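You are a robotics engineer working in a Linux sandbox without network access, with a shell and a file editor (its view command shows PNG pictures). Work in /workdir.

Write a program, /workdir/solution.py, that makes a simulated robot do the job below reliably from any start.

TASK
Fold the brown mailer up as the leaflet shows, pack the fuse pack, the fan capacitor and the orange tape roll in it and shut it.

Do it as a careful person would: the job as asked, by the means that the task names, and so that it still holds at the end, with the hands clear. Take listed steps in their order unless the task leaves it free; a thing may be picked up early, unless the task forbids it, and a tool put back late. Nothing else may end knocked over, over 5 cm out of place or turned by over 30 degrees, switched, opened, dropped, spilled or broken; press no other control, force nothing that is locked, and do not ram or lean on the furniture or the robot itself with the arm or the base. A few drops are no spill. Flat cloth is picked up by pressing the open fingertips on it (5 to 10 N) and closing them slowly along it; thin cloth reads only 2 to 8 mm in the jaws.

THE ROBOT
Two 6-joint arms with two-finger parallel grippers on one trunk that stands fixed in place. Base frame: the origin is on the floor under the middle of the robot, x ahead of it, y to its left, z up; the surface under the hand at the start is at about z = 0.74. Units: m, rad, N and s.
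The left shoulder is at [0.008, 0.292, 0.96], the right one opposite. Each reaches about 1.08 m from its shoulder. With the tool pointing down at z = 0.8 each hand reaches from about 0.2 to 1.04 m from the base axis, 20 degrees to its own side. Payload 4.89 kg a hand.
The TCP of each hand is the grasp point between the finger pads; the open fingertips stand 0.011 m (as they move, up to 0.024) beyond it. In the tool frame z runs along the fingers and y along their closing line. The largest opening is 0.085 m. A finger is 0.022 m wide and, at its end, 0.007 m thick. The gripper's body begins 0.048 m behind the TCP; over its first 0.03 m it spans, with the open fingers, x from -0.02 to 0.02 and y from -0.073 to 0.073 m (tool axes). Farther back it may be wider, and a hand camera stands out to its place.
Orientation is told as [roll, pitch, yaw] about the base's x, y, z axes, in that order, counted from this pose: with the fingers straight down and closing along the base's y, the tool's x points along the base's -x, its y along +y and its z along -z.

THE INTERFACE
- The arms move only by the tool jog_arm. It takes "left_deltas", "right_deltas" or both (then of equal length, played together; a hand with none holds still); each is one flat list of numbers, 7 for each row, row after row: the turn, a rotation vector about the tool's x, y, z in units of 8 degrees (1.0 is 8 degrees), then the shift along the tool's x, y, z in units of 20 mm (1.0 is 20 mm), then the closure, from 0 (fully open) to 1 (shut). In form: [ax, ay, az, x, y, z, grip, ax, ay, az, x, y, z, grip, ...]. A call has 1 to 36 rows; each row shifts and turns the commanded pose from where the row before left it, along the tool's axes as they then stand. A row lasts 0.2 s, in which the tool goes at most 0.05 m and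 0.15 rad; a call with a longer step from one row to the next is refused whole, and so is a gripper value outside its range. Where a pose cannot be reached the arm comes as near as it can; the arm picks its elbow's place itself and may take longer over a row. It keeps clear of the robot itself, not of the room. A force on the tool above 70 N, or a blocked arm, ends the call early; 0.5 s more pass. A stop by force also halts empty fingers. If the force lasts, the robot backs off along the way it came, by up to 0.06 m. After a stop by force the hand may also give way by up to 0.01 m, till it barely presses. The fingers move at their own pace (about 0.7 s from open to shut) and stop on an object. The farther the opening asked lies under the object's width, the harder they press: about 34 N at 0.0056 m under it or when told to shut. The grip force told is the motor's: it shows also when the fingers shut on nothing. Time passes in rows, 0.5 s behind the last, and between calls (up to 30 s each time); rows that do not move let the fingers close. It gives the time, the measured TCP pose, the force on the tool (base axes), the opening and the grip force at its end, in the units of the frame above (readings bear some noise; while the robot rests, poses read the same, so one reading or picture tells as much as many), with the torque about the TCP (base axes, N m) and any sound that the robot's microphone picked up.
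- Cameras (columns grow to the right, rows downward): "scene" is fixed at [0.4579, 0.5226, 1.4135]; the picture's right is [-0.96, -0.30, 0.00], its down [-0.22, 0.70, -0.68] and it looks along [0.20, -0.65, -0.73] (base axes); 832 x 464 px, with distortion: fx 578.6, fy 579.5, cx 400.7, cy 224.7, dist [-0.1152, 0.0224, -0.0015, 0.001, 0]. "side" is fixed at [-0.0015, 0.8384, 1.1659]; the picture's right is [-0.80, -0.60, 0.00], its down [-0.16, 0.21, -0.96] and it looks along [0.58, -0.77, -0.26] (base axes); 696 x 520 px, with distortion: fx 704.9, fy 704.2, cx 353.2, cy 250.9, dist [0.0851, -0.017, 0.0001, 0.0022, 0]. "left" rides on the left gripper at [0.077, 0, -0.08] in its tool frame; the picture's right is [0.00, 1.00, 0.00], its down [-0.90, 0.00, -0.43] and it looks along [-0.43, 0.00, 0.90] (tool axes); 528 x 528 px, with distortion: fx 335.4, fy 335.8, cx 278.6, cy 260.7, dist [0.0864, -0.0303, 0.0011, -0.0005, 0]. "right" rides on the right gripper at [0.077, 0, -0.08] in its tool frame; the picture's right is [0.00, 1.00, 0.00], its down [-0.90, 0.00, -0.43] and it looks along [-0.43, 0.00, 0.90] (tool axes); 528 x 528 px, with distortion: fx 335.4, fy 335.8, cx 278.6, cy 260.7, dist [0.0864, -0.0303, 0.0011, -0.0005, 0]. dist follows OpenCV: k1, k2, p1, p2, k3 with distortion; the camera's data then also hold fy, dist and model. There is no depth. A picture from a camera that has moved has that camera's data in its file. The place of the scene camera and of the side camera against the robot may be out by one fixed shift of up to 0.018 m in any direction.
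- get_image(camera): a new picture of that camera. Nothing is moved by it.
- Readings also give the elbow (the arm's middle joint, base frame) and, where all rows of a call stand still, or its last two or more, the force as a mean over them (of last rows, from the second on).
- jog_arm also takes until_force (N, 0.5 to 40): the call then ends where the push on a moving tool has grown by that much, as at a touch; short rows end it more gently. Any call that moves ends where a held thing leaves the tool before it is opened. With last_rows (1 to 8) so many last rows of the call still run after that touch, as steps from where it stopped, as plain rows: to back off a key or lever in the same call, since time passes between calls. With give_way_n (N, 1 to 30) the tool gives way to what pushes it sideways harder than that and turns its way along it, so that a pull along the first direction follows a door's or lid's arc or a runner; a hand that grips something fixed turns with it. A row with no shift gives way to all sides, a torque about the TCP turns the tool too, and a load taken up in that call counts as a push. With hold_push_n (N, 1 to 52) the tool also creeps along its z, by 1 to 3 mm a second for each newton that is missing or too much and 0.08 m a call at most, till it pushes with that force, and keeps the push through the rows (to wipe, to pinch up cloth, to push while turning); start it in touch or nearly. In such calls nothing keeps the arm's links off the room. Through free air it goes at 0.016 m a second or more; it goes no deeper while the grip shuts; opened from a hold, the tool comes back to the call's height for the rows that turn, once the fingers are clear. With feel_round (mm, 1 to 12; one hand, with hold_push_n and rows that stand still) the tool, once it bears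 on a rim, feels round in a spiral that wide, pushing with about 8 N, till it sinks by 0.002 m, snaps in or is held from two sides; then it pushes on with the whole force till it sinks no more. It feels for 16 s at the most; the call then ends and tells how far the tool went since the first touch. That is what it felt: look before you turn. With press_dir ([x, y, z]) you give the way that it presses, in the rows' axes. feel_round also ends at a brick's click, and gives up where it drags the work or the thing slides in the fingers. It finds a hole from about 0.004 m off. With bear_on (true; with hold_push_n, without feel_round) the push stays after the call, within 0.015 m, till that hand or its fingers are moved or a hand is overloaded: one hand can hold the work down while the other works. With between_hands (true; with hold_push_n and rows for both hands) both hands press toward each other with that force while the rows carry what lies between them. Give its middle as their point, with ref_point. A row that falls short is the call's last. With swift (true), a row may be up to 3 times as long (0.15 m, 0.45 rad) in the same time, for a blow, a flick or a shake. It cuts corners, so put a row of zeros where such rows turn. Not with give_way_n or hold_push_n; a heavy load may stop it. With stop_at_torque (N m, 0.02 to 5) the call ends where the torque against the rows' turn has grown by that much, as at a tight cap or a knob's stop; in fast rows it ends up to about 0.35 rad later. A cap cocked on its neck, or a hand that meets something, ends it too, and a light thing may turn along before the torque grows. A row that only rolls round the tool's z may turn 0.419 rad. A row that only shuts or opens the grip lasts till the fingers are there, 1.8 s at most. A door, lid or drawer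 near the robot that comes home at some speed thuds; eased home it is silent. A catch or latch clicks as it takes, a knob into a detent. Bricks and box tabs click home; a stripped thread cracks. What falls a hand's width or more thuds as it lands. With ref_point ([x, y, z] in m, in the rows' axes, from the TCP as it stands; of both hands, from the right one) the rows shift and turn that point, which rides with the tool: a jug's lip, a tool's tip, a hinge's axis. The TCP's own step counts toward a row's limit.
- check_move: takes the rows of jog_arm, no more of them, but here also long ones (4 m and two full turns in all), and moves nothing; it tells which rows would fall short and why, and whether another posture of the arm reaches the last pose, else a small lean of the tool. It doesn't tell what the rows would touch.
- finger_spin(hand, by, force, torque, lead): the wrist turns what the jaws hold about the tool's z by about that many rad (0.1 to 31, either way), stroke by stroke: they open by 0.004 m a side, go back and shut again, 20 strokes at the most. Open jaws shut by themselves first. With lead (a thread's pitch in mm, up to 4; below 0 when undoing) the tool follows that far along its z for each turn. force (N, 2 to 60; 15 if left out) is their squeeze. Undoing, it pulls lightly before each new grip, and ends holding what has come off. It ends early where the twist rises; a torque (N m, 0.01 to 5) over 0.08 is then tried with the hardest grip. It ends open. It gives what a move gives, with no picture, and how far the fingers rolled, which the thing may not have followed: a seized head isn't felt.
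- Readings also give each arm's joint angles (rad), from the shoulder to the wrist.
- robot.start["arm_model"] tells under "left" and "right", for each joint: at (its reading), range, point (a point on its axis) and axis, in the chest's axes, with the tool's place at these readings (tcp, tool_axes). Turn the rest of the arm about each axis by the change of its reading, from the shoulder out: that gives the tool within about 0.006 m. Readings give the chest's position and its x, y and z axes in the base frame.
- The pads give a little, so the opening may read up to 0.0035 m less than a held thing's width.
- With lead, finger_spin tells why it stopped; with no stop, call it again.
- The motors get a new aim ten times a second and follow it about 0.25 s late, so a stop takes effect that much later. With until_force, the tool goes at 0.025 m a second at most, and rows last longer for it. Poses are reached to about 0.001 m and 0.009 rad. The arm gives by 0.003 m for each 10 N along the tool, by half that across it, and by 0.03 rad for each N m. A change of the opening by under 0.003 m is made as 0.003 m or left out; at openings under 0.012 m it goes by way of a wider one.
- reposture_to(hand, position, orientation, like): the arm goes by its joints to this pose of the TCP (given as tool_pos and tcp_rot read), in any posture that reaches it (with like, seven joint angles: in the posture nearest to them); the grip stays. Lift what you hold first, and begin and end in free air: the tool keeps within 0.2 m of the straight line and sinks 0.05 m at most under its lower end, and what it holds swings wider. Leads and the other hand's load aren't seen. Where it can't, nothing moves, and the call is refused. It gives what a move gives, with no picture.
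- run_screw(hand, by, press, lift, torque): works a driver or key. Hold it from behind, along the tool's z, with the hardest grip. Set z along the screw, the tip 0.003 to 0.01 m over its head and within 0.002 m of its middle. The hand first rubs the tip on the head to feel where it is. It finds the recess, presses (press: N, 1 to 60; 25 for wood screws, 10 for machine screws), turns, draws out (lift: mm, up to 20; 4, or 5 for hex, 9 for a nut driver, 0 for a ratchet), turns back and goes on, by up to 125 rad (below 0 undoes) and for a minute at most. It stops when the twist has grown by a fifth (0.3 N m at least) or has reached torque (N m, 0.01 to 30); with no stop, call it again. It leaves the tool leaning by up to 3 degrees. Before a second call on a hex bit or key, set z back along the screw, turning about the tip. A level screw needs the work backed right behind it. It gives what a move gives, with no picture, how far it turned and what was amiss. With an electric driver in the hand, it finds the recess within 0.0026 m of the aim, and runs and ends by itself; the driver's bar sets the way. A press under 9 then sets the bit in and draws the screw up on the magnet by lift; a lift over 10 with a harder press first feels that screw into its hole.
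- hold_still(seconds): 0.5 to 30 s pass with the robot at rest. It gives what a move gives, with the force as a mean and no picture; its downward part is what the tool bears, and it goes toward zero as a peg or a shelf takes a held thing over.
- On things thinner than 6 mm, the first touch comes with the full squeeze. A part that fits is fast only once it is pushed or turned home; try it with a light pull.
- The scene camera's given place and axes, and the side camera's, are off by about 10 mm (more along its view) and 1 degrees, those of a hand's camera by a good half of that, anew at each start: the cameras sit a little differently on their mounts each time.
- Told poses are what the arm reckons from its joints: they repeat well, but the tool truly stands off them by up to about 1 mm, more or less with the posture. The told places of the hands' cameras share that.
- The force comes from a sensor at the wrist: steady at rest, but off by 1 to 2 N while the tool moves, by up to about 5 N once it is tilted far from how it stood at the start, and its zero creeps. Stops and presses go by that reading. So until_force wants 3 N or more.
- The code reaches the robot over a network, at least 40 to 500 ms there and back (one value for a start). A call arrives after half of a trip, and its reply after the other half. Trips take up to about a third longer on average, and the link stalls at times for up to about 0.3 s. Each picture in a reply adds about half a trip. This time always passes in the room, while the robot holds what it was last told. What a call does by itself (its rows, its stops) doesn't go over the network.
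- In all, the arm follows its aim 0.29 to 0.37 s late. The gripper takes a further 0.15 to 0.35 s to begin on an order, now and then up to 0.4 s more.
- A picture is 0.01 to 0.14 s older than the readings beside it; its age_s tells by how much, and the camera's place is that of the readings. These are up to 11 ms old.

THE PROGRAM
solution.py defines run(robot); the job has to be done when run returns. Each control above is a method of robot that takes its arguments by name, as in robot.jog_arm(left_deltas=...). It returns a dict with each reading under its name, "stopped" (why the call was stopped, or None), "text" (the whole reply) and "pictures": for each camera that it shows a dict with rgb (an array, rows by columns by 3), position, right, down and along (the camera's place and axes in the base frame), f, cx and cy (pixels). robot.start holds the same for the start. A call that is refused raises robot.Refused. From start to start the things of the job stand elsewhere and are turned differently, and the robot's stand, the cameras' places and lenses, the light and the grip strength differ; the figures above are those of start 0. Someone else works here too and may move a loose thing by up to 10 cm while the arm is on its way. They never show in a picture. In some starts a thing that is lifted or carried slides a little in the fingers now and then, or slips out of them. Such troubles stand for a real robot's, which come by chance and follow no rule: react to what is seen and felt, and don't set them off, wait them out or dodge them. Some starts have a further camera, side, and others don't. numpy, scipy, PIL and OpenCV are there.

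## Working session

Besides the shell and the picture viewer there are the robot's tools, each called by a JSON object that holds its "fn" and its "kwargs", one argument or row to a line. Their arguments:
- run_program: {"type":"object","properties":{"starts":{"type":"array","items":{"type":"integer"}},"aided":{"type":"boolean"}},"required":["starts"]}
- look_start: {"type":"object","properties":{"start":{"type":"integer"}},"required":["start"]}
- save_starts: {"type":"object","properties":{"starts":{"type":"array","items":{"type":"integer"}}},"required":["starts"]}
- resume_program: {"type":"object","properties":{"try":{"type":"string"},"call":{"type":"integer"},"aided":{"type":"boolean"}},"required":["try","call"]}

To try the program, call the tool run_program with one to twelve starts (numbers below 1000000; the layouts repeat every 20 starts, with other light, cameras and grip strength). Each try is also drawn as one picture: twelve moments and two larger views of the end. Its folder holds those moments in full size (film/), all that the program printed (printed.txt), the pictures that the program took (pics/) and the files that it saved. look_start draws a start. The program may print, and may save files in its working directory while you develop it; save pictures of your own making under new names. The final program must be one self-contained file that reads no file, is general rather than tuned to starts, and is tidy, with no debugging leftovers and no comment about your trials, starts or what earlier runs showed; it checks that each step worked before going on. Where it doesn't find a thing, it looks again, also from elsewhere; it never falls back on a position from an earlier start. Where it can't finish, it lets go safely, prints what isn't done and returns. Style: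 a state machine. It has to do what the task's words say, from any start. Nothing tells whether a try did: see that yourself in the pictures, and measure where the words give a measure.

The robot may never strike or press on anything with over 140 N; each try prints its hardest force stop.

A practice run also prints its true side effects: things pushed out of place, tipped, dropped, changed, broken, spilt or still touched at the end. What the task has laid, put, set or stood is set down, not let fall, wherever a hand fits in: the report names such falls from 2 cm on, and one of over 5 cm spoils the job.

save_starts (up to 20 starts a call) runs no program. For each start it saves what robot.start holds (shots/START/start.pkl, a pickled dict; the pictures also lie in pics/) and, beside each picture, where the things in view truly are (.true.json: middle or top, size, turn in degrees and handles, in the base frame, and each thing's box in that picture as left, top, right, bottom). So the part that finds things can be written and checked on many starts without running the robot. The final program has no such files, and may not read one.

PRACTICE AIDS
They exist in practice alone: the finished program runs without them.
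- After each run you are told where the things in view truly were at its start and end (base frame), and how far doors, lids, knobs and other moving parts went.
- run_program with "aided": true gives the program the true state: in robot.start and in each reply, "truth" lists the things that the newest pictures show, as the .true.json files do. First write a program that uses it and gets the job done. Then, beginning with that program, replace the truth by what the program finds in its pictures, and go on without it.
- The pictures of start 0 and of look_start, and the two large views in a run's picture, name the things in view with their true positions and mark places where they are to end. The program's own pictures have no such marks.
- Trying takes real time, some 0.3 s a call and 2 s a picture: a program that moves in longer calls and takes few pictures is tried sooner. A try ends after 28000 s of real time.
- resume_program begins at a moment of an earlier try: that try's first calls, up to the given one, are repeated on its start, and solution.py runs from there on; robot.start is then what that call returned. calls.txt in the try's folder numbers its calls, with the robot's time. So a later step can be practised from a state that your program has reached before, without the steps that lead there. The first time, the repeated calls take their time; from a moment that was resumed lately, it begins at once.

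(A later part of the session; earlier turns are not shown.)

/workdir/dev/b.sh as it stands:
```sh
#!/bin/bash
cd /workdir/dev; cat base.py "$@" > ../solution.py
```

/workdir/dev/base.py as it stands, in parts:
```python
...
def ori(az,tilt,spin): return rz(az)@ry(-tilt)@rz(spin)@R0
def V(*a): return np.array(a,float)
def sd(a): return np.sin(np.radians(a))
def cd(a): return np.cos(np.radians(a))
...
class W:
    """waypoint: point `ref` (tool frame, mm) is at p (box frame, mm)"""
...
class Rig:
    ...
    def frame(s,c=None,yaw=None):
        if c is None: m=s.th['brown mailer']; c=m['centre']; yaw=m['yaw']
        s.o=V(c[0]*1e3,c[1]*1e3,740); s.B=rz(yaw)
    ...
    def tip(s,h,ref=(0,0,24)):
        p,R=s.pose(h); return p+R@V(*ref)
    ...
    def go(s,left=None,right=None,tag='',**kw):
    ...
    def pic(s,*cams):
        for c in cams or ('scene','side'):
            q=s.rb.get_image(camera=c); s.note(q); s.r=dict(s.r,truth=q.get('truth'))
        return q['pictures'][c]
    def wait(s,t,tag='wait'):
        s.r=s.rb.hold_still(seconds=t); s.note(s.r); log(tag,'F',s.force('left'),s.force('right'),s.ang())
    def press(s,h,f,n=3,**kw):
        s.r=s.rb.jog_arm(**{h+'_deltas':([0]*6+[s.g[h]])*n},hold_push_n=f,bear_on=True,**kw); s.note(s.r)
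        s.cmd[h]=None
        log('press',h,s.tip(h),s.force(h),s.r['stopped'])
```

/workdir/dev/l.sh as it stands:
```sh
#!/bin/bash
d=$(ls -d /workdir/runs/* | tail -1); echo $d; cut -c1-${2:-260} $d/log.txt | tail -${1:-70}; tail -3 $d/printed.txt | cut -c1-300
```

{"fn": "run_program", "kwargs": {
  "starts": [2],
  "aided": true
}}

```text
start 2: the program ran to its end; ended at 67 s after 47 calls; force stops 0; side effects: pk box is still touched; picture: runs/006_start2/film.png
truly, at the start (base frame, m): brown mailer middle [0.622, -0.077, 0.741], turned -67.0 degrees; fuse pack middle [0.741, 0.404, 0.749], turned -167.0 degrees; brown mailer inside top [0.626, -0.075, 0.743], turned -67.0 degrees; fan capacitor middle [0.609, -0.319, 0.749], turned 147.0 degrees; orange tape roll middle [0.833, -0.352, 0.749], turned -52.0 degrees; brown mailer left inner wall middle [0.541, 0.116, 0.741], turned to 0.0 degrees (shut 90.0, open 0.0); brown mailer left wall top middle [0.556, 0.08, 0.741], turned to 0.0 degrees (shut 90.0, open 0.0); brown mailer left outer wall middle [0.572, 0.043, 0.741], turned to -0.0 degrees (shut 90.0, open 0.0); brown mailer left back ear middle [0.66, 0.063, 0.741], turned to 0.0 degrees (shut 90.0, open 0.0); brown mailer left front ear middle [0.496, -0.006, 0.741], turned to -0.0 degrees (shut 90.0, open 0.0); brown mailer left lid wing middle [0.745, 0.093, 0.741], turned to 0.0 degrees (shut 90.0, open 0.0); brown mailer back wall middle [0.706, -0.041, 0.741], turned to -0.0 degrees (shut 90.0, open 0.0); brown mailer front wall middle [0.539, -0.112, 0.741], turned to 0.0 degrees (shut 90.0, open 0.0); brown mailer right front ear middle [0.585, -0.216, 0.741], turned to -0.0 degrees (shut 90.0, open 0.0);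 brown mailer right inner wall middle [0.704, -0.269, 0.741], turned to 0.0 degrees (shut 90.0, open 0.0); brown mailer right wall top middle [0.689, -0.233, 0.741], turned to 0.0 degrees (shut 90.0, open 0.0)
truly, at the end (base frame, m): brown mailer middle [0.624, -0.077, 0.741], turned -67.0 degrees; fuse pack middle [0.741, 0.404, 0.749], turned -167.0 degrees; brown mailer inside top [0.627, -0.075, 0.743], turned -67.0 degrees; fan capacitor middle [0.609, -0.319, 0.749], turned 147.0 degrees; orange tape roll middle [0.833, -0.352, 0.749], turned -52.0 degrees; brown mailer left inner wall middle [0.543, 0.116, 0.742], turned to 0.5 degrees (shut 90.0, open 0.0); brown mailer left wall top middle [0.558, 0.08, 0.742], turned to 0.3 degrees (shut 90.0, open 0.0); brown mailer front wall middle [0.54, -0.112, 0.742], turned to 0.0 degrees (shut 90.0, open 0.0); brown mailer back wall middle [0.707, -0.042, 0.741], turned to 0.0 degrees (shut 90.0, open 0.0); brown mailer left outer wall middle [0.573, 0.043, 0.742], turned to 0.0 degrees (shut 90.0, open 0.0); brown mailer right outer wall middle [0.674, -0.197, 0.741], turned to 0.0 degrees (shut 90.0, open 0.0); brown mailer right front ear middle [0.586, -0.216, 0.742], turned to 0.0 degrees (shut 90.0, open 0.0); brown mailer right back ear middle [0.75, -0.147, 0.742], turned to 0.0 degrees (shut 90.0, open 0.0); brown mailer left front ear middle [0.497, -0.006, 0.742], turned to 0.0 degrees (shut 90.0, open 0.0); brown mailer left back ear middle [0.662, 0.063, 0.742], turned to 0.0 degrees (shut 90.0, open 0.0); brown mailer right wall top middle [0.689, -0.234, 0.741], turned to -0.0 degrees (shut 90.0, open 0.0)
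truly, parts that move: brown mailer left inner wall turns from 90 (shut) to 0 (open) degrees: 0 at the start, 0 to 6.4 on the way, 0.5 at the end; brown mailer left wall top turns from 90 (shut) to 0 (open) degrees: 0 at the start, 0 to 6.5 on the way, 0.3 at the end; brown mailer left outer wall turns from 90 (shut) to 0 (open) degrees: -0 at the start, -0 to 3.9 on the way, 0 at the end; brown mailer left back ear turns from 90 (shut) to 0 (open) degrees: 0 at the start, 0 to 0 on the way, 0 at the end; brown mailer left front ear turns from 90 (shut) to 0 (open) degrees: -0 at the start, -0 to -0 on the way, 0 at the end; brown mailer left lid wing turns from 90 (shut) to 0 (open) degrees: 0 at the start, 0 to 0 on the way, 0 at the end; brown mailer back wall turns from 90 (shut) to 0 (open) degrees: -0 at the start, -0 to -0 on the way, 0 at the end; brown mailer front wall turns from 90 (shut) to 0 (open) degrees: 0 at the start, 0 to 0 on the way, 0 at the end
```

```bash
cd /workdir; dev/l.sh 70 200
```

```text
/workdir/runs/006_start2
press right [20.  -0.1  2.9] [-0.1 -7.7 25.5] None
---- 0 0 1 1.5
down l: [-250.6   -0.2    1.3] e[-0.6 -0.2  0. ] F [ 0.4 -0.1  0.4] [ 0.  -7.9 26.3]  |[0 0 1] -67 t0 
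edge l: [-243.7   -0.7    2. ] e[-8.7 -0.7  0.7] F [-0.8 -0.5 -0.3] [-0.1 -7.2 24. ]  |[0 1 1] -67 t0 stopped in row 6 (left hand): TOUCH
lift0 l: [-243.8    0.     1.2] e[-1.6  0.  -0.8] F [-5.2 -1.5  0.3] [ 0.1 -6.9 23.5]  |[0 1 1] -67 t0 
lift3 l: [-243.5    0.3    4. ] e[-1.4  0.3 -1. ] F [-4.9  0.5 -0.4] [ 0.3 -7.  23.8]  |[0 1 1] -67 t0 
lift8 l: [-243.6    0.2    8.9] e[-1.6  0.2 -1.1] F [-4.4  0.   0.1] [ 0.2 -7.  24. ] lo2 lt2 li1 |[0 1 1] -67 t0 
lift20 l: [-240.8    0.    21.6] e[-0.   0.  -0.4] F [ 0.4 -0.2 -0.3] [ 0.3 -6.7 24.2]  |[0 1 1] -67 t0 
off l: [-260.2    0.3   24.4] e[-0.2  0.3 -0.6] F [0.  0.1 0.4] [ 0.2 -6.6 24. ]  |[0 1 1] -67 t0 
---- 0 0 1 3
down l: [-249.9    0.4    1.2] e[ 0.1  0.4 -0.1] F [-0.2 -0.1  0.8] [ 0.1 -6.7 24.1]  |[0 1 1] -67 t0 
edge l: [-243.6   -0.5    0.3] e[-8.6 -0.5 -1. ] F [-0.4 -0.   0. ] [ 0.2 -6.5 24.1]  |[0 1 1] -67 t0 stopped in row 6 (left hand): TOUCH
lift0 l: [-243.4    0.8    0.6] e[-2.8  0.8  0.2] F [-7.2 -1.1  0. ] [ 1.  -6.4 23.5]  |[0 1 1] -67 t0 
lift3 l: [-243.4    0.7    2.9] e[-2.8  0.7 -0.4] F [-8.4  0.3 -0.2] [ 0.7 -6.2 23.9] lo1 |[0 1 1] -67 t0 
lift8 l: [-243.3    0.5    7.6] e[-2.8  0.5 -0.7] F [-7.6  0.8  0.3] [ 0.9 -6.1 23.8] lo2 lt2 li1 |[0 1 1] -67 t0 
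lift20 l: [-241.3    0.6   20.5] e[-2.   0.6  0.1] F [-6.5 -0.7  0.8] [ 0.6 -6.  23.6] lo2 lt6 li6 |[0 1 1] -67 t0 
off l: [-260.     0.4   25.5] e[0.  0.4 0.5] F [ 0.   0.3 -0.1] [ 0.5 -6.2 24.4]  |[0 1 1] -67 t0 
---- 0 0 1 0
down l: [-250.1    0.     1.6] e[-0.1  0.   0.3] F [-0.6 -0.3  0.7] [ 0.5 -6.  23.7]  |[0 1 1] -67 t0 
edge l: [-243.4    0.4    2.2] e[-8.4  0.4  1.3] F [-1.  -0.2  0.5] [ 0.5 -6.2 24. ]  |[0 1 1] -67 t0 stopped in row 7 (left hand): TOUCH
lift0 l: [-243.5    0.6    1.4] e[-0.1  0.6 -0.8] F [-4.3  0.7  0.4] [ 0.7 -6.3 23.8]  |[0 1 1] -67 t0 
lift3 l: [-243.3    0.     4.9] e[ 0.1  0.  -0.3] F [-5.8  2.1 -0.1] [ 0.7 -6.1 23.9] lo1 |[0 1 1] -67 t0 
lift8 l: [-243.1   -0.1   10.4] e[ 0.3 -0.1  0.1] F [-4.3  0.8 -0.5] [ 0.9 -6.  23.9] lo2 lt2 li2 |[0 1 1] -67 t0 
lift20 l: [-241.2   -0.2   22.1] e[ 1.8 -0.2 -0.1] F [-4.2  0.5  0.4] [ 0.9 -5.8 23.6] lo3 lt5 li4 |[0 1 1] -67 t0 
off l: [-258.8    0.1   25.6] e[1.2 0.1 0.6] F [ 0.4 -0.1  0.1] [ 0.7 -6.1 24. ]  |[0 1 1] -67 t0 
---- 8 -90 0 2
down l: [-248.6   -0.6    3.4] e[ 1.4 -0.6  1.5] F [ 0.1 -0.6  0.2] [ 1.  -5.9 24.2]  |[0 1 1] -67 t0 
edge l: [-242.8   -1.1    2.7] e[-7.8 -1.1  2.2] F [-0.5 -0.5  0.1] [ 0.6 -5.7 23.6]  |[0 1 1] -67 t0 stopped in row 6 (left hand): TOUCH
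lift0 l: [-242.4    0.6    2.3] e[-1.6  0.6 -0.3] F [-5.4 -2.3  0.5] [ 0.3 -5.  25.9]  |[0 1 1] -67 t0 
lift3 l: [-242.2    0.7    5. ] e[-1.5  0.7 -0.6] F [-5.5 -0.5  0.5] [ 0.1 -4.5 25.4] lt1 li1 |[0 1 1] -67 t0 
lift8 l: [-241.4    0.8   10.4] e[-0.9  0.8 -0.2] F [-4.8  0.5  0.6] [-0.2 -4.6 25.3] lt3 li3 |[1 2 1] -67 t0 
lift20 l: [-240.3    1.1   22.3] e[-0.8  1.1 -0.3] F [-2.9 -0.3  0.4] [ 0.3 -4.8 25.5] lo4 lt4 li4 |[1 2 1] -67 t0 
off l: [-259.8    0.5   24.3] e[ 0.2  0.5 -0.7] F [ 0.3 -0.3  0.2] [-0.5 -4.  25.5]  |[1 2 1] -67 t0 
---- 8 -90 0 0
down l: [-249.5    0.7    1.9] e[0.5 0.7 0. ] F [-0.3 -0.3  0.8] [-0.1 -4.8 26. ]  |[1 2 1] -67 t0 
edge l: [-242.8    0.9    1.7] e[-7.8  0.9 -0.2] F [-1.2  0.4  0.4] [-0.  -4.7 25.4]  |[1 2 1] -67 t0 stopped in row 6 (left hand): TOUCH
lift0 l: [-242.6    0.9    1. ] e[ 0.3  0.9 -0.6] F [-5.5  1.7  0.7] [ 0.1 -4.5 25.4]  |[1 2 1] -67 t0 
lift3 l: [-242.6   -0.2    4.8] e[ 0.  -0.2  0.1] F [-5.9  2.6  0.7] [ 0.1 -4.8 25.7] lt2 li1 |[1 2 1] -67 t0 
lift8 l: [-242.1   -0.4    9.4] e[ 0.4 -0.4 -0.3] F [-5.3  0.2  0. ] [ 0.3 -4.8 25.2] lo1 lt2 li2 |[1 2 1] -67 t0 
lift20 l: [-240.7   -0.2   21.7] e[ 1.4 -0.2  0.1] F [-2.2 -1.4 -0.3] [ 0.  -4.6 25.5] lo3 lt5 li5 |[1 2 1] -67 t0 
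off l: [-258.6    0.2   25.4] e[1.4 0.2 0.4] F [ 0.1 -0.6  0.2] [ 0.2 -4.4 25.2]  |[1 2 1] -67 t0 
```

```bash
cd /workdir/dev; cat > e4.py <<'E'
def run(robot):
    s=Rig(robot); s.frame([0.622,-0.077],-67)
    D=ori(180,25,0)   # holder leans to +X
    O=ori(90,0,0); ref=(-11,0,24); X=-50
    s.go(left=W((X,-135,150),O,1,ref),right=W((55,30,150),D,1))
    s.go(left=W((X,-135,15),O,1,ref),right=W((55,30,10),D,1))
    s.pic()
    s.press('right',25,press_dir=[float(x) for x in D.T@V(0,0,-1)])
    s.go(left=W((X,-135,1.3),O,1,ref),tag='down')
    s.go(left=W((X,-115,1.3),O,1,ref,v=2),until_force=4,tag='edge')
    p=s.tip('left',ref); H=p[1]+73; L=73-3
    def arc(a,r,O=O,**k): return W((X,H-r*cd(a),1.3+r*sd(a)),O,1,ref,**k)
    s.go(left=arc(0,L),tag='0')
    for a in (10,20,30,40,50):
        s.go(left=[arc(a-5,L),arc(a,L)],tag=f'{a}')
    s.go(left=arc(50,85),tag='off'); s.wait(1);s.wait(5);s.pic()
    T=ori(90,40,0)
    s.go(left=[W((X,-150,60),T,1,ref),W((X,-150,17),T,1,ref),W((X,-125,17),T,1,ref)],tag='under')
    def arc2(a,t): return W((X,H-55*cd(a)-1.5*sd(a),1.5+55*sd(a)-1.5*cd(a)),ori(90,t,0),1,ref)
    s.go(left=[arc2(20,40),arc2(40,40),arc2(50,40)],tag='50')
    a0=50
    for A in (70,90,110,130,150):
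        s.go(left=[arc2(a,40 if a<70 else 25) for a in range(a0+10,A+1,10)],tag=f'{A}'); s.wait(1)
        a0=max(50,A-60) if A>70 else 30
        s.go(left=[arc2(a,40 if a<70 else 25) for a in range(A-10,a0-1,-10)],tag='back'); s.wait(2); s.pic('side')
E
./b.sh e4.py
```

```text
(no output)
```

{"fn": "run_program", "kwargs": {
  "starts": [2],
  "aided": true
}}

```text
start 2: the program ran to its end; ended at 84 s after 45 calls; force stops 0; side effects: pk box is still touched; picture: runs/007_start2/film.png
truly, at the start (base frame, m): brown mailer middle [0.622, -0.077, 0.741], turned -67.0 degrees; fuse pack middle [0.741, 0.404, 0.749], turned -167.0 degrees; brown mailer inside top [0.626, -0.075, 0.743], turned -67.0 degrees; fan capacitor middle [0.609, -0.319, 0.749], turned 147.0 degrees; orange tape roll middle [0.833, -0.352, 0.749], turned -52.0 degrees; brown mailer left inner wall middle [0.541, 0.116, 0.741], turned to 0.0 degrees (shut 90.0, open 0.0); brown mailer left wall top middle [0.556, 0.08, 0.741], turned to 0.0 degrees (shut 90.0, open 0.0); brown mailer left outer wall middle [0.572, 0.043, 0.741], turned to -0.0 degrees (shut 90.0, open 0.0); brown mailer left back ear middle [0.66, 0.063, 0.741], turned to 0.0 degrees (shut 90.0, open 0.0); brown mailer left front ear middle [0.496, -0.006, 0.741], turned to -0.0 degrees (shut 90.0, open 0.0); brown mailer left lid wing middle [0.745, 0.093, 0.741], turned to 0.0 degrees (shut 90.0, open 0.0); brown mailer back wall middle [0.706, -0.041, 0.741], turned to -0.0 degrees (shut 90.0, open 0.0); brown mailer front wall middle [0.539, -0.112, 0.741], turned to 0.0 degrees (shut 90.0, open 0.0); brown mailer right front ear middle [0.585, -0.216, 0.741], turned to -0.0 degrees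 (shut 90.0, open 0.0); brown mailer right inner wall middle [0.704, -0.269, 0.741], turned to 0.0 degrees (shut 90.0, open 0.0); brown mailer right wall top middle [0.689, -0.233, 0.741], turned to 0.0 degrees (shut 90.0, open 0.0)
truly, at the end (base frame, m): brown mailer middle [0.625, -0.076, 0.741], turned -68.0 degrees; fuse pack middle [0.741, 0.404, 0.749], turned -167.0 degrees; brown mailer inside top [0.628, -0.074, 0.743], turned -68.0 degrees; fan capacitor middle [0.609, -0.319, 0.749], turned 147.0 degrees; orange tape roll middle [0.833, -0.352, 0.749], turned -52.0 degrees; brown mailer right outer wall middle [0.674, -0.196, 0.741], turned to 0.0 degrees (shut 90.0, open 0.0); brown mailer right back ear middle [0.75, -0.148, 0.742], turned to 0.0 degrees (shut 90.0, open 0.0); brown mailer front wall middle [0.541, -0.11, 0.742], turned to 0.9 degrees (shut 90.0, open 0.0); brown mailer back wall middle [0.708, -0.042, 0.741], turned to 0.0 degrees (shut 90.0, open 0.0); brown mailer left front ear middle [0.499, -0.004, 0.742], turned to 0.0 degrees (shut 90.0, open 0.0); brown mailer right wall top middle [0.689, -0.233, 0.742], turned to -0.0 degrees (shut 90.0, open 0.0); brown mailer right front ear middle [0.585, -0.215, 0.742], turned to 0.0 degrees (shut 90.0, open 0.0); brown mailer left outer wall middle [0.575, 0.044, 0.742], turned to -0.0 degrees (shut 90.0, open 0.0); brown mailer right inner wall middle [0.703, -0.27, 0.742], turned to -0.0 degrees (shut 90.0, open 0.0); brown mailer right lid wing middle [0.831, -0.109, 0.741], turned to 0.0 degrees (shut 90.0, open 0.0); brown mailer left wall top middle [0.56, 0.081, 0.742], turned to 0.0 degrees (shut 90.0, open 0.0)
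truly, parts that move: brown mailer left inner wall turns from 90 (shut) to 0 (open) degrees: 0 at the start, 0 to 0 on the way, 0 at the end; brown mailer left wall top turns from 90 (shut) to 0 (open) degrees: 0 at the start, 0 to 0 on the way, 0 at the end; brown mailer left outer wall turns from 90 (shut) to 0 (open) degrees: -0 at the start, -0 to -0 on the way, -0 at the end; brown mailer left back ear turns from 90 (shut) to 0 (open) degrees: 0 at the start, 0 to 0 on the way, 0 at the end; brown mailer left front ear turns from 90 (shut) to 0 (open) degrees: -0 at the start, -0 to -0 on the way, 0 at the end; brown mailer left lid wing turns from 90 (shut) to 0 (open) degrees: 0 at the start, 0 to 0 on the way, 0 at the end; brown mailer back wall turns from 90 (shut) to 0 (open) degrees: -0 at the start, -0 to -0 on the way, 0 at the end; brown mailer front wall turns from 90 (shut) to 0 (open) degrees: 0 at the start, 0 to 0.9 on the way, 0.9 at the end
```

```bash
cd /workdir; dev/l.sh 70 200
```

```text
/workdir/runs/007_start2
press right [56.2 29.8  7.2] [-4.1 -4.8 24.5] None
down l: [ -50.3 -135.4    1.9] e[-0.3 -0.4  0.6] F [-0.3  0.4  0.7] [-4.1 -5.3 25.4]  |[0 0 1] -67 t0 
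edge l: [ -50.9 -125.5    1.9] e[ -0.9 -10.5   0.6] F [-0.9 -0.6  0.4] [-3.6 -3.1 24.8]  |[-1  1  1] -68 t0 stopped in row 8 (left hand): TOUCH
0 l: [ -49.5 -124.6    1. ] e[ 0.5 -2.1 -0.3] F [-2.3 -4.7  0.5] [-3.8 -3.  24.9]  |[0 2 1] -68 t0 
10 l: [ -49.7 -120.9   13.3] e[ 0.3  0.6 -0.1] F [ 0.   0.1 -0.3] [-3.5 -2.1 24.7]  |[0 2 1] -68 t0 
20 l: [ -49.4 -118.5   25.4] e[ 0.6 -0.2  0.2] F [-0.2 -0.1 -0.3] [-3.5 -2.3 24.6]  |[0 2 1] -68 t0 
30 l: [ -49.1 -113.3   36.1] e[ 0.9 -0.2 -0.2] F [ 0.1 -0.5 -0.5] [-3.1 -2.2 24.7]  |[0 2 1] -68 t0 
40 l: [ -49.8 -106.3   46.3] e[ 0.2 -0.1  0. ] F [-0.5 -0.3 -0.1] [-3.4 -1.8 24.5]  |[0 2 1] -68 t0 
50 l: [-49.8 -97.7  54.4] e[ 0.2 -0.2 -0.5] F [0.2 0.1 0.1] [-3.2 -2.1 25. ]  |[0 2 1] -68 t0 
off l: [ -49.7 -107.2   66.1] e[ 0.3 -0.  -0.3] F [-0.2  0.2  0.2] [-3.2 -2.2 24.6]  |[0 2 1] -68 t0 
wait F [-0.2 -0.   0.2] [-3.4 -2.  24.8]  |[0 2 1] -68 t0
wait F [-0.2  0.3  0.2] [-3.3 -2.  24.8]  |[0 2 1] -68 t0
under l: [ -49.3 -125.6   16.6] e[ 0.7 -0.6 -0.4] F [ 1.4  0.8 -0.1] [-3.4 -2.  25.1]  |[0 2 1] -68 t0 
50 l: [-50.  -89.4  42.2] e[-0.  -0.4 -0.5] F [ 1.3  0.4 -0.6] [-3.2 -2.1 24.3]  |[0 2 1] -68 t0 
70 l: [-49.1 -72.   52.2] e[ 0.9  0.7 -0.5] F [ 0.9  0.4 -0.1] [-3.1 -2.  24.8]  |[0 2 1] -68 t0 
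wait F [ 1.3  0.4 -0.1] [-3.1 -1.6 24.5]  |[0 2 1] -68 t0
back l: [ -48.9 -100.1   27.1] e[ 1.1  0.8 -0.6] F [1.2 1.  0.3] [-3.2 -1.7 24.7]  |[0 2 1] -68 t0 
wait F [1.7 0.6 0.3] [-3.3 -1.8 24.5]  |[0 2 1] -68 t0
90 l: [-49.3 -54.   55.6] e[ 0.7  0.  -0.9] F [1.3 0.2 0.2] [-3.2 -1.6 24.6]  |[0 2 1] -68 t0 
wait F [1.2 0.3 0.1] [-2.9 -1.7 24.7]  |[0 2 1] -68 t0
back l: [-49.6 -88.1  41.9] e[ 0.4  0.9 -0.7] F [ 1.5  0.8 -0.3] [-3.1 -1.5 24.6]  |[0 2 1] -68 t0 
wait F [1.5 1.5 0. ] [-3.3 -1.4 24.6]  |[0 2 1] -68 t0
110 l: [-49.5 -35.2  52.8] e[ 0.5 -0.1 -0.9] F [ 0.5 -0.   0.1] [-2.9 -1.6 24.9]  |[0 2 1] -68 t0 
wait F [ 0.9 -0.1  0.5] [-3.2 -1.6 24.5]  |[0 2 1] -68 t0
back l: [-49.1 -88.1  41.9] e[ 0.9  0.9 -0.8] F [1.2 0.9 0.7] [-3.2 -1.1 24.1]  |[0 2 1] -68 t0 
wait F [1.1 1.1 0.8] [-3.3 -1.3 24.3]  |[0 2 1] -68 t0
130 l: [-49.1 -17.8  44. ] e[ 0.9  0.5 -0.6] F [0.9 0.3 0.4] [-3.1 -1.4 24.4]  |[0 2 1] -68 t0 
wait F [1.  0.4 0.4] [-2.9 -1.2 24.5]  |[0 2 1] -68 t0
back l: [-49.1 -72.2  52.1] e[ 0.9  0.5 -0.6] F [ 1.2  0.8 -0.1] [-3.1 -1.2 23.9]  |[0 2 1] -68 t0 
wait F [1.  0.6 0.1] [-3.3 -1.1 24.1]  |[0 2 1] -68 t0
150 l: [-48.9  -4.8  29.9] e[ 1.1  0.8 -0.4] F [1.3 0.3 0.1] [-3.2 -1.  24.7]  |[0 2 1] -68 t0 
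wait F [1.1 0.4 0.5] [-3.  -1.  24.6]  |[0 2 1] -68 t0
back l: [-49.6 -53.4  55.4] e[ 0.4  0.6 -1.1] F [1.1 0.6 0. ] [-3.  -1.  24.1]  |[0 3 1] -68 t0 
wait F [1.  0.5 0. ] [-2.9 -0.9 24.4]  |[0 3 1] -68 t0
```

```bash
cd /workdir/dev; cat >> base.py <<'E'
def pd(R,d): return [float(x) for x in R.T@V(*d)]
E
python3 - <<'E'
s=open('e4.py').read()
s=s.replace("D=ori(180,25,0)","D=ori(-90,30,0)").replace("X=-50","X=-25").replace("(55,30,150)","(X,42,150)").replace("(55,30,10)","(X,42,12)")
s=s.replace("""    s.go(left=arc(0,L),tag='0')
    for a in (10,20,30,40,50):
        s.go(left=[arc(a-5,L),arc(a,L)],tag=f'{a}')
""","""    s.go(left=W(p,O,1,ref),tag='0',hold_push_n=5,press_dir=pd(O,(0,1,0)))
    for a in (10,20,30,40,50):
        d=s.tip('left',ref)-arc(a-10,L).p; d[2]=0
        ws=[arc(a-k,L) for k in (7.5,5,2.5,0)]
        for w in ws: w.p+=d
        s.go(left=ws,tag=f'{a}',hold_push_n=5,press_dir=pd(O,(0,cd(a-5),-sd(a-5))))
""")
open('e4.py','w').write(s)
E
./b.sh e4.py
```

```text
(no output)
```

{"fn": "run_program", "kwargs": {
  "starts": [2],
  "aided": true
}}

```text
start 2: the program ran to its end; ended at 85 s after 45 calls; force stops 0; side effects: pk box is still touched; picture: runs/008_start2/film.png
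truly, at the start (base frame, m): brown mailer middle [0.622, -0.077, 0.741], turned -67.0 degrees; fuse pack middle [0.741, 0.404, 0.749], turned -167.0 degrees; brown mailer inside top [0.626, -0.075, 0.743], turned -67.0 degrees; fan capacitor middle [0.609, -0.319, 0.749], turned 147.0 degrees; orange tape roll middle [0.833, -0.352, 0.749], turned -52.0 degrees; brown mailer left inner wall middle [0.541, 0.116, 0.741], turned to 0.0 degrees (shut 90.0, open 0.0); brown mailer left wall top middle [0.556, 0.08, 0.741], turned to 0.0 degrees (shut 90.0, open 0.0); brown mailer left outer wall middle [0.572, 0.043, 0.741], turned to -0.0 degrees (shut 90.0, open 0.0); brown mailer left back ear middle [0.66, 0.063, 0.741], turned to 0.0 degrees (shut 90.0, open 0.0); brown mailer left front ear middle [0.496, -0.006, 0.741], turned to -0.0 degrees (shut 90.0, open 0.0); brown mailer left lid wing middle [0.745, 0.093, 0.741], turned to 0.0 degrees (shut 90.0, open 0.0); brown mailer back wall middle [0.706, -0.041, 0.741], turned to -0.0 degrees (shut 90.0, open 0.0); brown mailer front wall middle [0.539, -0.112, 0.741], turned to 0.0 degrees (shut 90.0, open 0.0); brown mailer right front ear middle [0.585, -0.216, 0.741], turned to -0.0 degrees (shut 90.0, open 0.0); brown mailer right inner wall middle [0.704, -0.269, 0.741], turned to 0.0 degrees (shut 90.0, open 0.0); brown mailer right wall top middle [0.689, -0.233, 0.741], turned to 0.0 degrees (shut 90.0, open 0.0)
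truly, at the end (base frame, m): brown mailer middle [0.624, -0.076, 0.741], turned -67.0 degrees; fuse pack middle [0.741, 0.404, 0.749], turned -167.0 degrees; brown mailer inside top [0.628, -0.074, 0.743], turned -67.0 degrees; fan capacitor middle [0.609, -0.319, 0.749], turned 147.0 degrees; orange tape roll middle [0.833, -0.352, 0.749], turned -52.0 degrees; brown mailer back wall middle [0.707, -0.041, 0.741], turned to 0.0 degrees (shut 90.0, open 0.0); brown mailer left back ear middle [0.662, 0.064, 0.742], turned to 0.0 degrees (shut 90.0, open 0.0); brown mailer left outer wall middle [0.574, 0.044, 0.742], turned to 0.0 degrees (shut 90.0, open 0.0); brown mailer front wall middle [0.541, -0.111, 0.742], turned to 0.0 degrees (shut 90.0, open 0.0); brown mailer lid middle [0.789, -0.006, 0.741], turned to -0.0 degrees (shut 90.0, open 0.0); brown mailer right back ear middle [0.75, -0.147, 0.742], turned to 0.0 degrees (shut 90.0, open 0.0); brown mailer left front ear middle [0.498, -0.005, 0.742], turned to 0.0 degrees (shut 90.0, open 0.0); brown mailer left lid wing middle [0.747, 0.094, 0.741], turned to 0.0 degrees (shut 90.0, open 0.0); brown mailer left wall top middle [0.558, 0.081, 0.742], turned to -0.0 degrees (shut 90.0, open 0.0); brown mailer right outer wall middle [0.674, -0.196, 0.742], turned to 0.0 degrees (shut 90.0, open 0.0); brown mailer right lid wing middle [0.831, -0.107, 0.742], turned to 0.0 degrees (shut 90.0, open 0.0)
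truly, parts that move: brown mailer left inner wall turns from 90 (shut) to 0 (open) degrees: 0 at the start, 0 to 0 on the way, 0 at the end; brown mailer left wall top turns from 90 (shut) to 0 (open) degrees: 0 at the start, 0 to 0 on the way, -0 at the end; brown mailer left outer wall turns from 90 (shut) to 0 (open) degrees: -0 at the start, -0 to -0 on the way, 0 at the end; brown mailer left back ear turns from 90 (shut) to 0 (open) degrees: 0 at the start, 0 to 0 on the way, 0 at the end; brown mailer left front ear turns from 90 (shut) to 0 (open) degrees: -0 at the start, -0 to -0 on the way, 0 at the end; brown mailer left lid wing turns from 90 (shut) to 0 (open) degrees: 0 at the start, 0 to 0 on the way, 0 at the end; brown mailer back wall turns from 90 (shut) to 0 (open) degrees: -0 at the start, -0 to -0 on the way, 0 at the end; brown mailer front wall turns from 90 (shut) to 0 (open) degrees: 0 at the start, 0 to 0 on the way, 0 at the end
```

```bash
cd /workdir; dev/l.sh 70 200
```

```text
/workdir/runs/008_start2
 l: [ -25.  -134.9  150.1] e[-0.   0.1  0.1] r: [-18.1  38.9 153.7] e[ 6.9 -3.1  3.7] F [-0.8 -0.2  0.5] [-0.9 -0.5 -2.3]  |[0 0 1] -67 t0 right hand out of reach, approached as far as the arm can: ro
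press right [-20.5  39.    8. ] [-0.4 -6.8 22.3] None
down l: [ -25.3 -135.5    2.3] e[-0.3 -0.5  1. ] F [-0.2 -0.   0.2] [-0.2 -7.5 25.4]  |[0 0 1] -67 t0 
edge l: [ -24.9 -126.4    2.1] e[  0.1 -11.4   0.8] F [-0.4 -0.4  0.4] [-0.3 -5.3 24.3]  |[-1  1  1] -67 t0 stopped in row 8 (left hand): TOUCH
0 l: [ -25.1 -125.3    2.4] e[-0.2  1.   0.3] F [-0.2 -2.3  0.4] [-0.5 -5.  24.4]  |[-1  1  1] -67 t0 
10 l: [ -24.4 -120.5   12.9] e[ 0.6  3.7 -0.5] F [-0.5  0.2 -0.5] [-0.4 -5.1 24.7]  |[-1  1  1] -67 t0 
20 l: [ -24.6 -112.5   23.4] e[-0.2  4.8 -1.8] F [-0.3 -0.2  0.3] [-0.4 -5.3 24.7]  |[-1  1  1] -67 t0 
30 l: [ -24.3 -101.6   34. ] e[ 0.4  5.8 -2.3] F [-0.4 -0.7 -0.1] [-0.6 -5.1 24.6]  |[-1  1  1] -67 t0 
40 l: [-24.8 -90.4  43.5] e[-0.5  4.2 -2.8] F [ 0.3 -0.7  0. ] [-0.5 -5.1 24.5]  |[-1  1  1] -67 t0 
50 l: [-24.8 -77.7  50.8] e[-0.1  4.1 -4.1] F [-0.4 -0.4  0.4] [-0.2 -4.8 24.4]  |[-1  1  1] -67 t0 
off l: [ -25.2 -108.6   65.9] e[-0.2 -0.6 -0.5] F [-0.4 -0.  -0.2] [ 0.  -4.8 24.4]  |[-1  1  1] -67 t0 
wait F [-0.2 -0.4  0.2] [-0.3 -5.  24.4]  |[-1  1  1] -67 t0
wait F [-0.5  0.2 -0.2] [-0.4 -4.7 24.5]  |[-1  1  1] -67 t0
under l: [ -24.9 -119.7   64.7] e[ 0.1  5.3 47.7] F [0.5 0.2 0.2] [-0.3 -4.5 24.7]  |[-1  1  1] -67 t0 left hand out of reach, approached as far as the arm can: row 2 (row 2: the arm would meet the ot
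50 l: [-25.1 -76.6  69.9] e[-0.1 13.2 27.3] F [ 0.4 -0.3  0.2] [-0.3 -4.8 24.4]  |[-1  1  1] -67 t0 
70 l: [-24.8 -57.6  71.6] e[ 0.2 16.  18.9] F [-0.4 -0.8 -0.2] [-0.5 -4.9 24.3]  |[-1  1  1] -67 t0 
wait F [-0.1 -0.6 -0.1] [-0.3 -4.5 24.7]  |[-1  1  1] -67 t0
back l: [-24.7 -94.   62.9] e[ 0.3  7.7 35.2] F [0.2 0.5 0.6] [-0.2 -4.6 24.5]  |[0 2 1] -67 t0 
wait F [0.2 0.5 0.8] [-0.6 -4.4 24.8]  |[0 2 1] -67 t0
90 l: [-25.  -38.9  64.5] e[ 0.  15.9  8. ] F [ 0.1 -0.7  0.4] [-0.4 -4.5 24.5]  |[0 2 1] -67 t0 
wait F [-0.3 -0.9  0.5] [-0.5 -4.6 24.5]  |[0 2 1] -67 t0
back l: [-25.4 -76.1  69.9] e[-0.4 13.8 27.2] F [0.1 0.8 0.3] [-0.8 -4.2 24.4]  |[0 2 1] -67 t0 
wait F [0.3 0.7 0.6] [-0.5 -4.2 24.3]  |[0 2 1] -67 t0
110 l: [-25.2 -23.9  53.4] e[-0.2 12.1 -0.3] F [-0.8 -0.9  0.8] [-0.6 -4.1 24.4]  |[0 2 1] -67 t0 
wait F [-0.3 -0.7  0.8] [-0.4 -4.3 24.3]  |[0 2 1] -67 t0
back l: [-24.9 -76.3  69.7] e[ 0.1 13.6 27. ] F [0.6 0.2 0.3] [-0.5 -4.  24.2]  |[0 2 1] -67 t0 
wait F [0.7 0.1 0.7] [-0.8 -3.9 24.3]  |[0 2 1] -67 t0
130 l: [-24.8 -23.6  53.4] e[ 0.2 -4.4  8.8] F [-0.6 -1.1  0.7] [-0.3 -3.9 24.3]  |[0 2 1] -67 t0 left hand out of reach, approached as far as the arm can: row 9 (row 9: the arm would meet the other a
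wait F [-0.3 -0.6  0.6] [-0.5 -3.8 24.3]  |[0 2 1] -67 t0
back l: [-25.3 -67.8  87.1] e[-0.3  5.8 34.4] F [-0.4  0.1  0.1] [-0.9 -3.5 24. ]  |[0 2 1] -67 t0 
wait F [-0.1  0.2  0.3] [-0.6 -4.  24.3]  |[0 2 1] -67 t0
150 l: [-25.2 -23.9  53.4] e[ -0.2 -17.4  23.1] F [-0.9 -0.6  0.6] [-0.6 -3.8 24. ]  |[0 2 1] -67 t0 left hand out of reach, approached as far as the arm can: row 7 (row 7: the arm would meet the othe
wait F [-0.9 -0.6  0.6] [-0.8 -3.6 24. ]  |[0 2 1] -67 t0
back l: [-25.  -53.4  99.6] e[ 0.   1.4 43.1] F [-0.9 -0.3  0.2] [-0.8 -3.7 24.4]  |[0 2 1] -67 t0 
wait F [-0.1 -0.1  0.3] [-0.7 -3.6 24. ]  |[0 2 1] -67 t0
```

```bash
cd /workdir/dev; cat > e4.py <<'E'
def run(robot):
    s=Rig(robot); s.frame([0.622,-0.077],-67)
    D=ori(180,30,90)
    O=ori(90,0,0); ref=(-11,0,24); X=-40
    s.go(left=W((X,-133,150),O,1,ref),right=W((50,0,150),D,1))
    s.go(left=W((X,-133,15),O,1,ref),right=W((50,0,10),D,1))
    s.pic()
    s.press('right',35,press_dir=pd(D,(0,0,-1)))
    s.go(left=W((X,-133,0.5),O,1,ref),tag='down')
    s.go(left=W((X,-133,0.5),O,1,ref),tag='down')
    s.go(left=W((X,-127,0.5),O,1,ref),tag='near')
    H=-54+1; L=73-4
    def arc(a,r,O=O,**k): return W((X,H-r*cd(a),0.5+r*sd(a)),O,1,ref,**k)
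    for a in (0,1,2,4,6,8,10,15,20,25,30,40,50):
        s.go(left=[arc(a,L,v=2),arc(a,L),arc(a,L),arc(a,L)],tag=f'{a}')
    s.go(left=arc(50,85),tag='off'); s.wait(1);s.wait(5);s.pic()
    T=ori(90,40,0)
    s.go(left=[W((X,-150,60),T,1,ref),W((X,-150,17),T,1,ref),W((X,-125,17),T,1,ref)],tag='under')
    def arc2(a,t): return W((X,H-55*cd(a)-1.5*sd(a),1.5+55*sd(a)-1.5*cd(a)),ori(90,t,0),1,ref)
    s.go(left=[arc2(20,40),arc2(40,40),arc2(50,40)],tag='50')
    a0=50
    for A in (70,90,110,130,150):
        s.go(left=[arc2(a,40 if a<70 else 25) for a in range(a0+10,A+1,10)],tag=f'{A}'); s.wait(1)
        a0=max(50,A-60) if A>70 else 30
        s.go(left=[arc2(a,40 if a<70 else 25) for a in range(A-10,a0-1,-10)],tag='back'); s.wait(2); s.pic('side')
E
./b.sh e4.py
```

```text
(no output)
```

{"fn": "run_program", "kwargs": {
  "starts": [2],
  "aided": true
}}

```text
start 2: the program ran to its end; ended at 107 s after 53 calls; force stops 0; side effects: pk box is still touched; picture: runs/009_start2/film.png
truly, at the start (base frame, m): brown mailer middle [0.622, -0.077, 0.741], turned -67.0 degrees; fuse pack middle [0.741, 0.404, 0.749], turned -167.0 degrees; brown mailer inside top [0.626, -0.075, 0.743], turned -67.0 degrees; fan capacitor middle [0.609, -0.319, 0.749], turned 147.0 degrees; orange tape roll middle [0.833, -0.352, 0.749], turned -52.0 degrees; brown mailer left inner wall middle [0.541, 0.116, 0.741], turned to 0.0 degrees (shut 90.0, open 0.0); brown mailer left wall top middle [0.556, 0.08, 0.741], turned to 0.0 degrees (shut 90.0, open 0.0); brown mailer left outer wall middle [0.572, 0.043, 0.741], turned to -0.0 degrees (shut 90.0, open 0.0); brown mailer left back ear middle [0.66, 0.063, 0.741], turned to 0.0 degrees (shut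 90.0, open 0.0); brown mailer left front ear middle [0.496, -0.006, 0.741], turned to -0.0 degrees (shut 90.0, open 0.0); brown mailer left lid wing middle [0.745, 0.093, 0.741], turned to 0.0 degrees (shut 90.0, open 0.0); brown mailer back wall middle [0.706, -0.041, 0.741], turned to -0.0 degrees (shut 90.0, open 0.0); brown mailer front wall middle [0.539, -0.112, 0.741], turned to 0.0 degrees (shut 90.0, open 0.0); brown mailer right front ear middle [0.585, -0.216, 0.741], turned to -0.0 degrees (shut 90.0, open 0.0); brown mailer right inner wall middle [0.704, -0.269, 0.741], turned to 0.0 degrees (shut 90.0, open 0.0); brown mailer right wall top middle [0.689, -0.233, 0.741], turned to 0.0 degrees (shut 90.0, open 0.0)
truly, at the end (base frame, m): brown mailer middle [0.625, -0.077, 0.741], turned -68.0 degrees; fuse pack middle [0.741, 0.404, 0.749], turned -167.0 degrees; brown mailer inside top [0.629, -0.075, 0.743], turned -68.0 degrees; fan capacitor middle [0.609, -0.319, 0.749], turned 147.0 degrees; orange tape roll middle [0.833, -0.352, 0.749], turned -52.0 degrees; brown mailer right outer wall middle [0.675, -0.197, 0.742], turned to 0.0 degrees (shut 90.0, open 0.0); brown mailer front wall middle [0.542, -0.111, 0.742], turned to 0.7 degrees (shut 90.0, open 0.0); brown mailer left front ear middle [0.499, -0.005, 0.742], turned to 0.0 degrees (shut 90.0, open 0.0); brown mailer right front ear middle [0.586, -0.216, 0.742], turned to 0.0 degrees (shut 90.0, open 0.0); brown mailer right back ear middle [0.751, -0.148, 0.742], turned to 0.0 degrees (shut 90.0, open 0.0); brown mailer right wall top middle [0.69, -0.234, 0.742], turned to -0.0 degrees (shut 90.0, open 0.0); brown mailer back wall middle [0.709, -0.042, 0.741], turned to 0.0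 degrees (shut 90.0, open 0.0); brown mailer left outer wall middle [0.575, 0.044, 0.741], turned to -0.0 degrees (shut 90.0, open 0.0); brown mailer right inner wall middle [0.705, -0.27, 0.742], turned to -0.0 degrees (shut 90.0, open 0.0); brown mailer left wall top middle [0.56, 0.08, 0.741], turned to 0.0 degrees (shut 90.0, open 0.0); brown mailer right lid wing middle [0.832, -0.109, 0.742], turned to 0.0 degrees (shut 90.0, open 0.0)
truly, parts that move: brown mailer left inner wall turns from 90 (shut) to 0 (open) degrees: 0 at the start, 0 to 0 on the way, 0 at the end; brown mailer left wall top turns from 90 (shut) to 0 (open) degrees: 0 at the start, 0 to 0 on the way, 0 at the end; brown mailer left outer wall turns from 90 (shut) to 0 (open) degrees: -0 at the start, -0 to -0 on the way, -0 at the end; brown mailer left back ear turns from 90 (shut) to 0 (open) degrees: 0 at the start, 0 to 0 on the way, 0 at the end; brown mailer left front ear turns from 90 (shut) to 0 (open) degrees: -0 at the start, -0 to -0 on the way, 0 at the end; brown mailer left lid wing turns from 90 (shut) to 0 (open) degrees: 0 at the start, 0 to 0 on the way, 0 at the end; brown mailer back wall turns from 90 (shut) to 0 (open) degrees: -0 at the start, -0 to -0 on the way, 0 at the end; brown mailer front wall turns from 90 (shut) to 0 (open) degrees: 0 at the start, 0 to 4.5 on the way, 0.7 at the end
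```

```bash
cd /workdir; dev/l.sh 70 200
```

```text
/workdir/runs/009_start2
press right [51.  -0.5  3.7] [-4.4 -4.7 27.4] None
down l: [ -39.2 -132.9    1. ] e[0.8 0.1 0.5] F [-0.1  0.4  0.4] [-4.9 -6.4 33.7]  |[0 0 1] -67 t0 
down l: [ -39.2 -132.9    0.9] e[0.8 0.1 0.4] F [-0.1  0.1  0.3] [-5.1 -6.2 34.1]  |[0 0 1] -67 t0 
near l: [ -39.8 -127.4    1.3] e[ 0.2 -0.4  0.8] F [ 0.  -0.7  0.4] [-5.2 -6.5 34.6]  |[0 1 1] -67 t0 
0 l: [ -39.8 -124.     0.9] e[ 0.2 -2.   0.4] F [-1.5 -5.8  0.5] [-2.9 -4.1 33.2]  |[1 2 1] -68 t0 
1 l: [ -39.8 -124.2    1.4] e[ 0.2 -2.2 -0.3] F [-1.7 -6.2  0.2] [-3.3 -3.7 33.1]  |[1 2 1] -68 t0 
2 l: [ -40.  -123.9    2.3] e[-0.  -2.  -0.6] F [-1.5 -4.3 -0.5] [-3.1 -3.6 33. ] F1 |[1 2 1] -68 t0 
4 l: [ -39.9 -123.9    5. ] e[ 0.1 -2.  -0.3] F [-1.8 -4.5 -0.8] [-3.  -3.3 33. ] F3 |[1 2 1] -68 t0 
6 l: [ -39.7 -123.6    6.6] e[ 0.3 -1.9 -1.1] F [-1.7 -6.1 -0.9] [-2.9 -3.1 32.9] F4 |[1 2 1] -68 t0 
8 l: [ -39.6 -121.5   10.9] e[ 0.4 -0.2  0.8] F [-0.5 -0.6 -0.4] [-3.  -3.4 33.1]  |[1 3 1] -68 t0 
10 l: [ -39.  -120.9   13.2] e[1.  0.1 0.7] F [-0.  -0.3 -0.7] [-3.  -3.1 33. ]  |[1 3 1] -68 t0 
15 l: [ -39.  -119.7   19. ] e[ 1.  -0.   0.7] F [-0.6 -0.7  0.1] [-2.9 -3.1 33. ]  |[1 3 1] -68 t0 
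20 l: [ -39.1 -117.7   24.5] e[0.9 0.2 0.4] F [-0.2 -0.1  0. ] [-3.  -3.1 33. ]  |[1 3 1] -68 t0 
25 l: [ -39.3 -115.4   30. ] e[0.7 0.1 0.4] F [-0.2 -0.7 -0.3] [-3.  -3.1 32.9]  |[1 3 1] -68 t0 
30 l: [ -39.6 -113.    35.2] e[ 0.4 -0.2  0.2] F [ 0.3 -0.7 -0.4] [-3.1 -2.7 32.9]  |[1 3 1] -68 t0 
40 l: [ -39.3 -105.5   45.1] e[0.7 0.3 0.3] F [-0.7 -0.7  0. ] [-3.  -2.4 33. ]  |[1 3 1] -68 t0 
50 l: [-39.3 -97.2  54.1] e[0.7 0.2 0.8] F [-0.3 -0.7 -0.3] [-2.7 -2.8 33. ]  |[1 3 1] -68 t0 
off l: [ -39.5 -107.1   66.2] e[0.5 0.6 0.6] F [-0.2  0.3  0. ] [-3.  -3.7 35.2]  |[1 3 1] -68 t0 
wait F [ 0.1  0.1 -0.2] [-3.  -4.  35.7]  |[1 3 1] -68 t0
wait F [-0.1  0.3 -0.4] [-3.2 -3.7 35.4]  |[1 3 1] -68 t0
under l: [ -39.8 -124.6   17.5] e[0.2 0.4 0.5] F [ 1.2  0.3 -0.1] [-3.3 -3.8 35.7]  |[1 3 1] -68 t0 
50 l: [-39.3 -89.1  42.7] e[0.7 0.5 0. ] F [ 1.3  0.8 -0.3] [-3.3 -3.7 35.7]  |[1 3 1] -68 t0 
70 l: [-39.3 -73.2  53.2] e[ 0.7 -0.   0.6] F [0.8 0.  0. ] [-3.1 -3.9 35.8]  |[1 3 1] -68 t0 
wait F [ 0.7 -0.5 -0.1] [-3.2 -4.1 35.5]  |[1 3 1] -68 t0
back l: [ -39.5 -101.    28.2] e[0.5 0.4 0.5] F [1.5 1.3 0.4] [-3.4 -3.6 35.4]  |[1 3 1] -68 t0 
wait F [1.5 1.3 0.5] [-3.4 -3.7 35.5]  |[1 3 1] -68 t0
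90 l: [-39.7 -54.6  56.6] e[ 0.3 -0.1  0.1] F [ 0.9 -0.3  1. ] [-3.3 -3.5 35.5]  |[1 3 1] -68 t0 
wait F [ 0.9 -0.   0.8] [-3.2 -3.4 35.4]  |[1 3 1] -68 t0
back l: [-39.5 -88.7  43.4] e[0.5 0.8 0.7] F [ 1.2  0.9 -0.2] [-3.5 -2.9 35.7]  |[1 3 1] -68 t0 
wait F [1.4 1.3 0. ] [-3.4 -3.  35.6]  |[1 3 1] -68 t0
110 l: [-39.4 -35.3  53.8] e[0.6 0.3 0.1] F [0.7 0.  0.6] [-3.5 -3.1 35.5]  |[1 3 1] -68 t0 
wait F [ 0.7 -0.4  0.9] [-3.6 -2.8 35.4]  |[1 3 1] -68 t0
back l: [-39.5 -88.8  42.9] e[0.5 0.7 0.2] F [1.1 1.3 0.4] [-3.4 -2.8 35.4]  |[1 3 1] -68 t0 
wait F [1.2 1.2 0.3] [-3.4 -2.7 35.5]  |[1 3 1] -68 t0
130 l: [-39.7 -18.4  44.8] e[0.3 0.4 0.2] F [ 1.1 -0.4  0.9] [-3.3 -2.7 35.2]  |[1 3 1] -68 t0 
wait F [ 0.8 -0.4  0.9] [-3.5 -2.5 35.2]  |[1 3 1] -68 t0
back l: [-40.  -73.   53.5] e[-0.   0.2  0.8] F [0.8 0.1 0.5] [-3.3 -2.1 34.8]  |[1 3 1] -68 t0 
wait F [0.6 0.3 0.6] [-3.3 -2.4 35.5]  |[1 3 1] -68 t0
150 l: [-39.5  -5.6  31.1] e[0.5 0.6 0.8] F [ 0.9 -0.3  0.3] [-3.5 -2.5 35.6]  |[1 3 1] -68 t0 
wait F [ 1.2 -0.1  0.7] [-3.2 -2.5 35.2]  |[1 3 1] -68 t0
back l: [-40.3 -53.9  56.7] e[-0.3  0.6  0.2] F [0.5 0.8 0.2] [-3.2 -2.2 35.1]  |[1 3 1] -68 t0 
wait F [1.  0.6 0.2] [-3.5 -2.2 35.2]  |[1 3 1] -68 t0
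```

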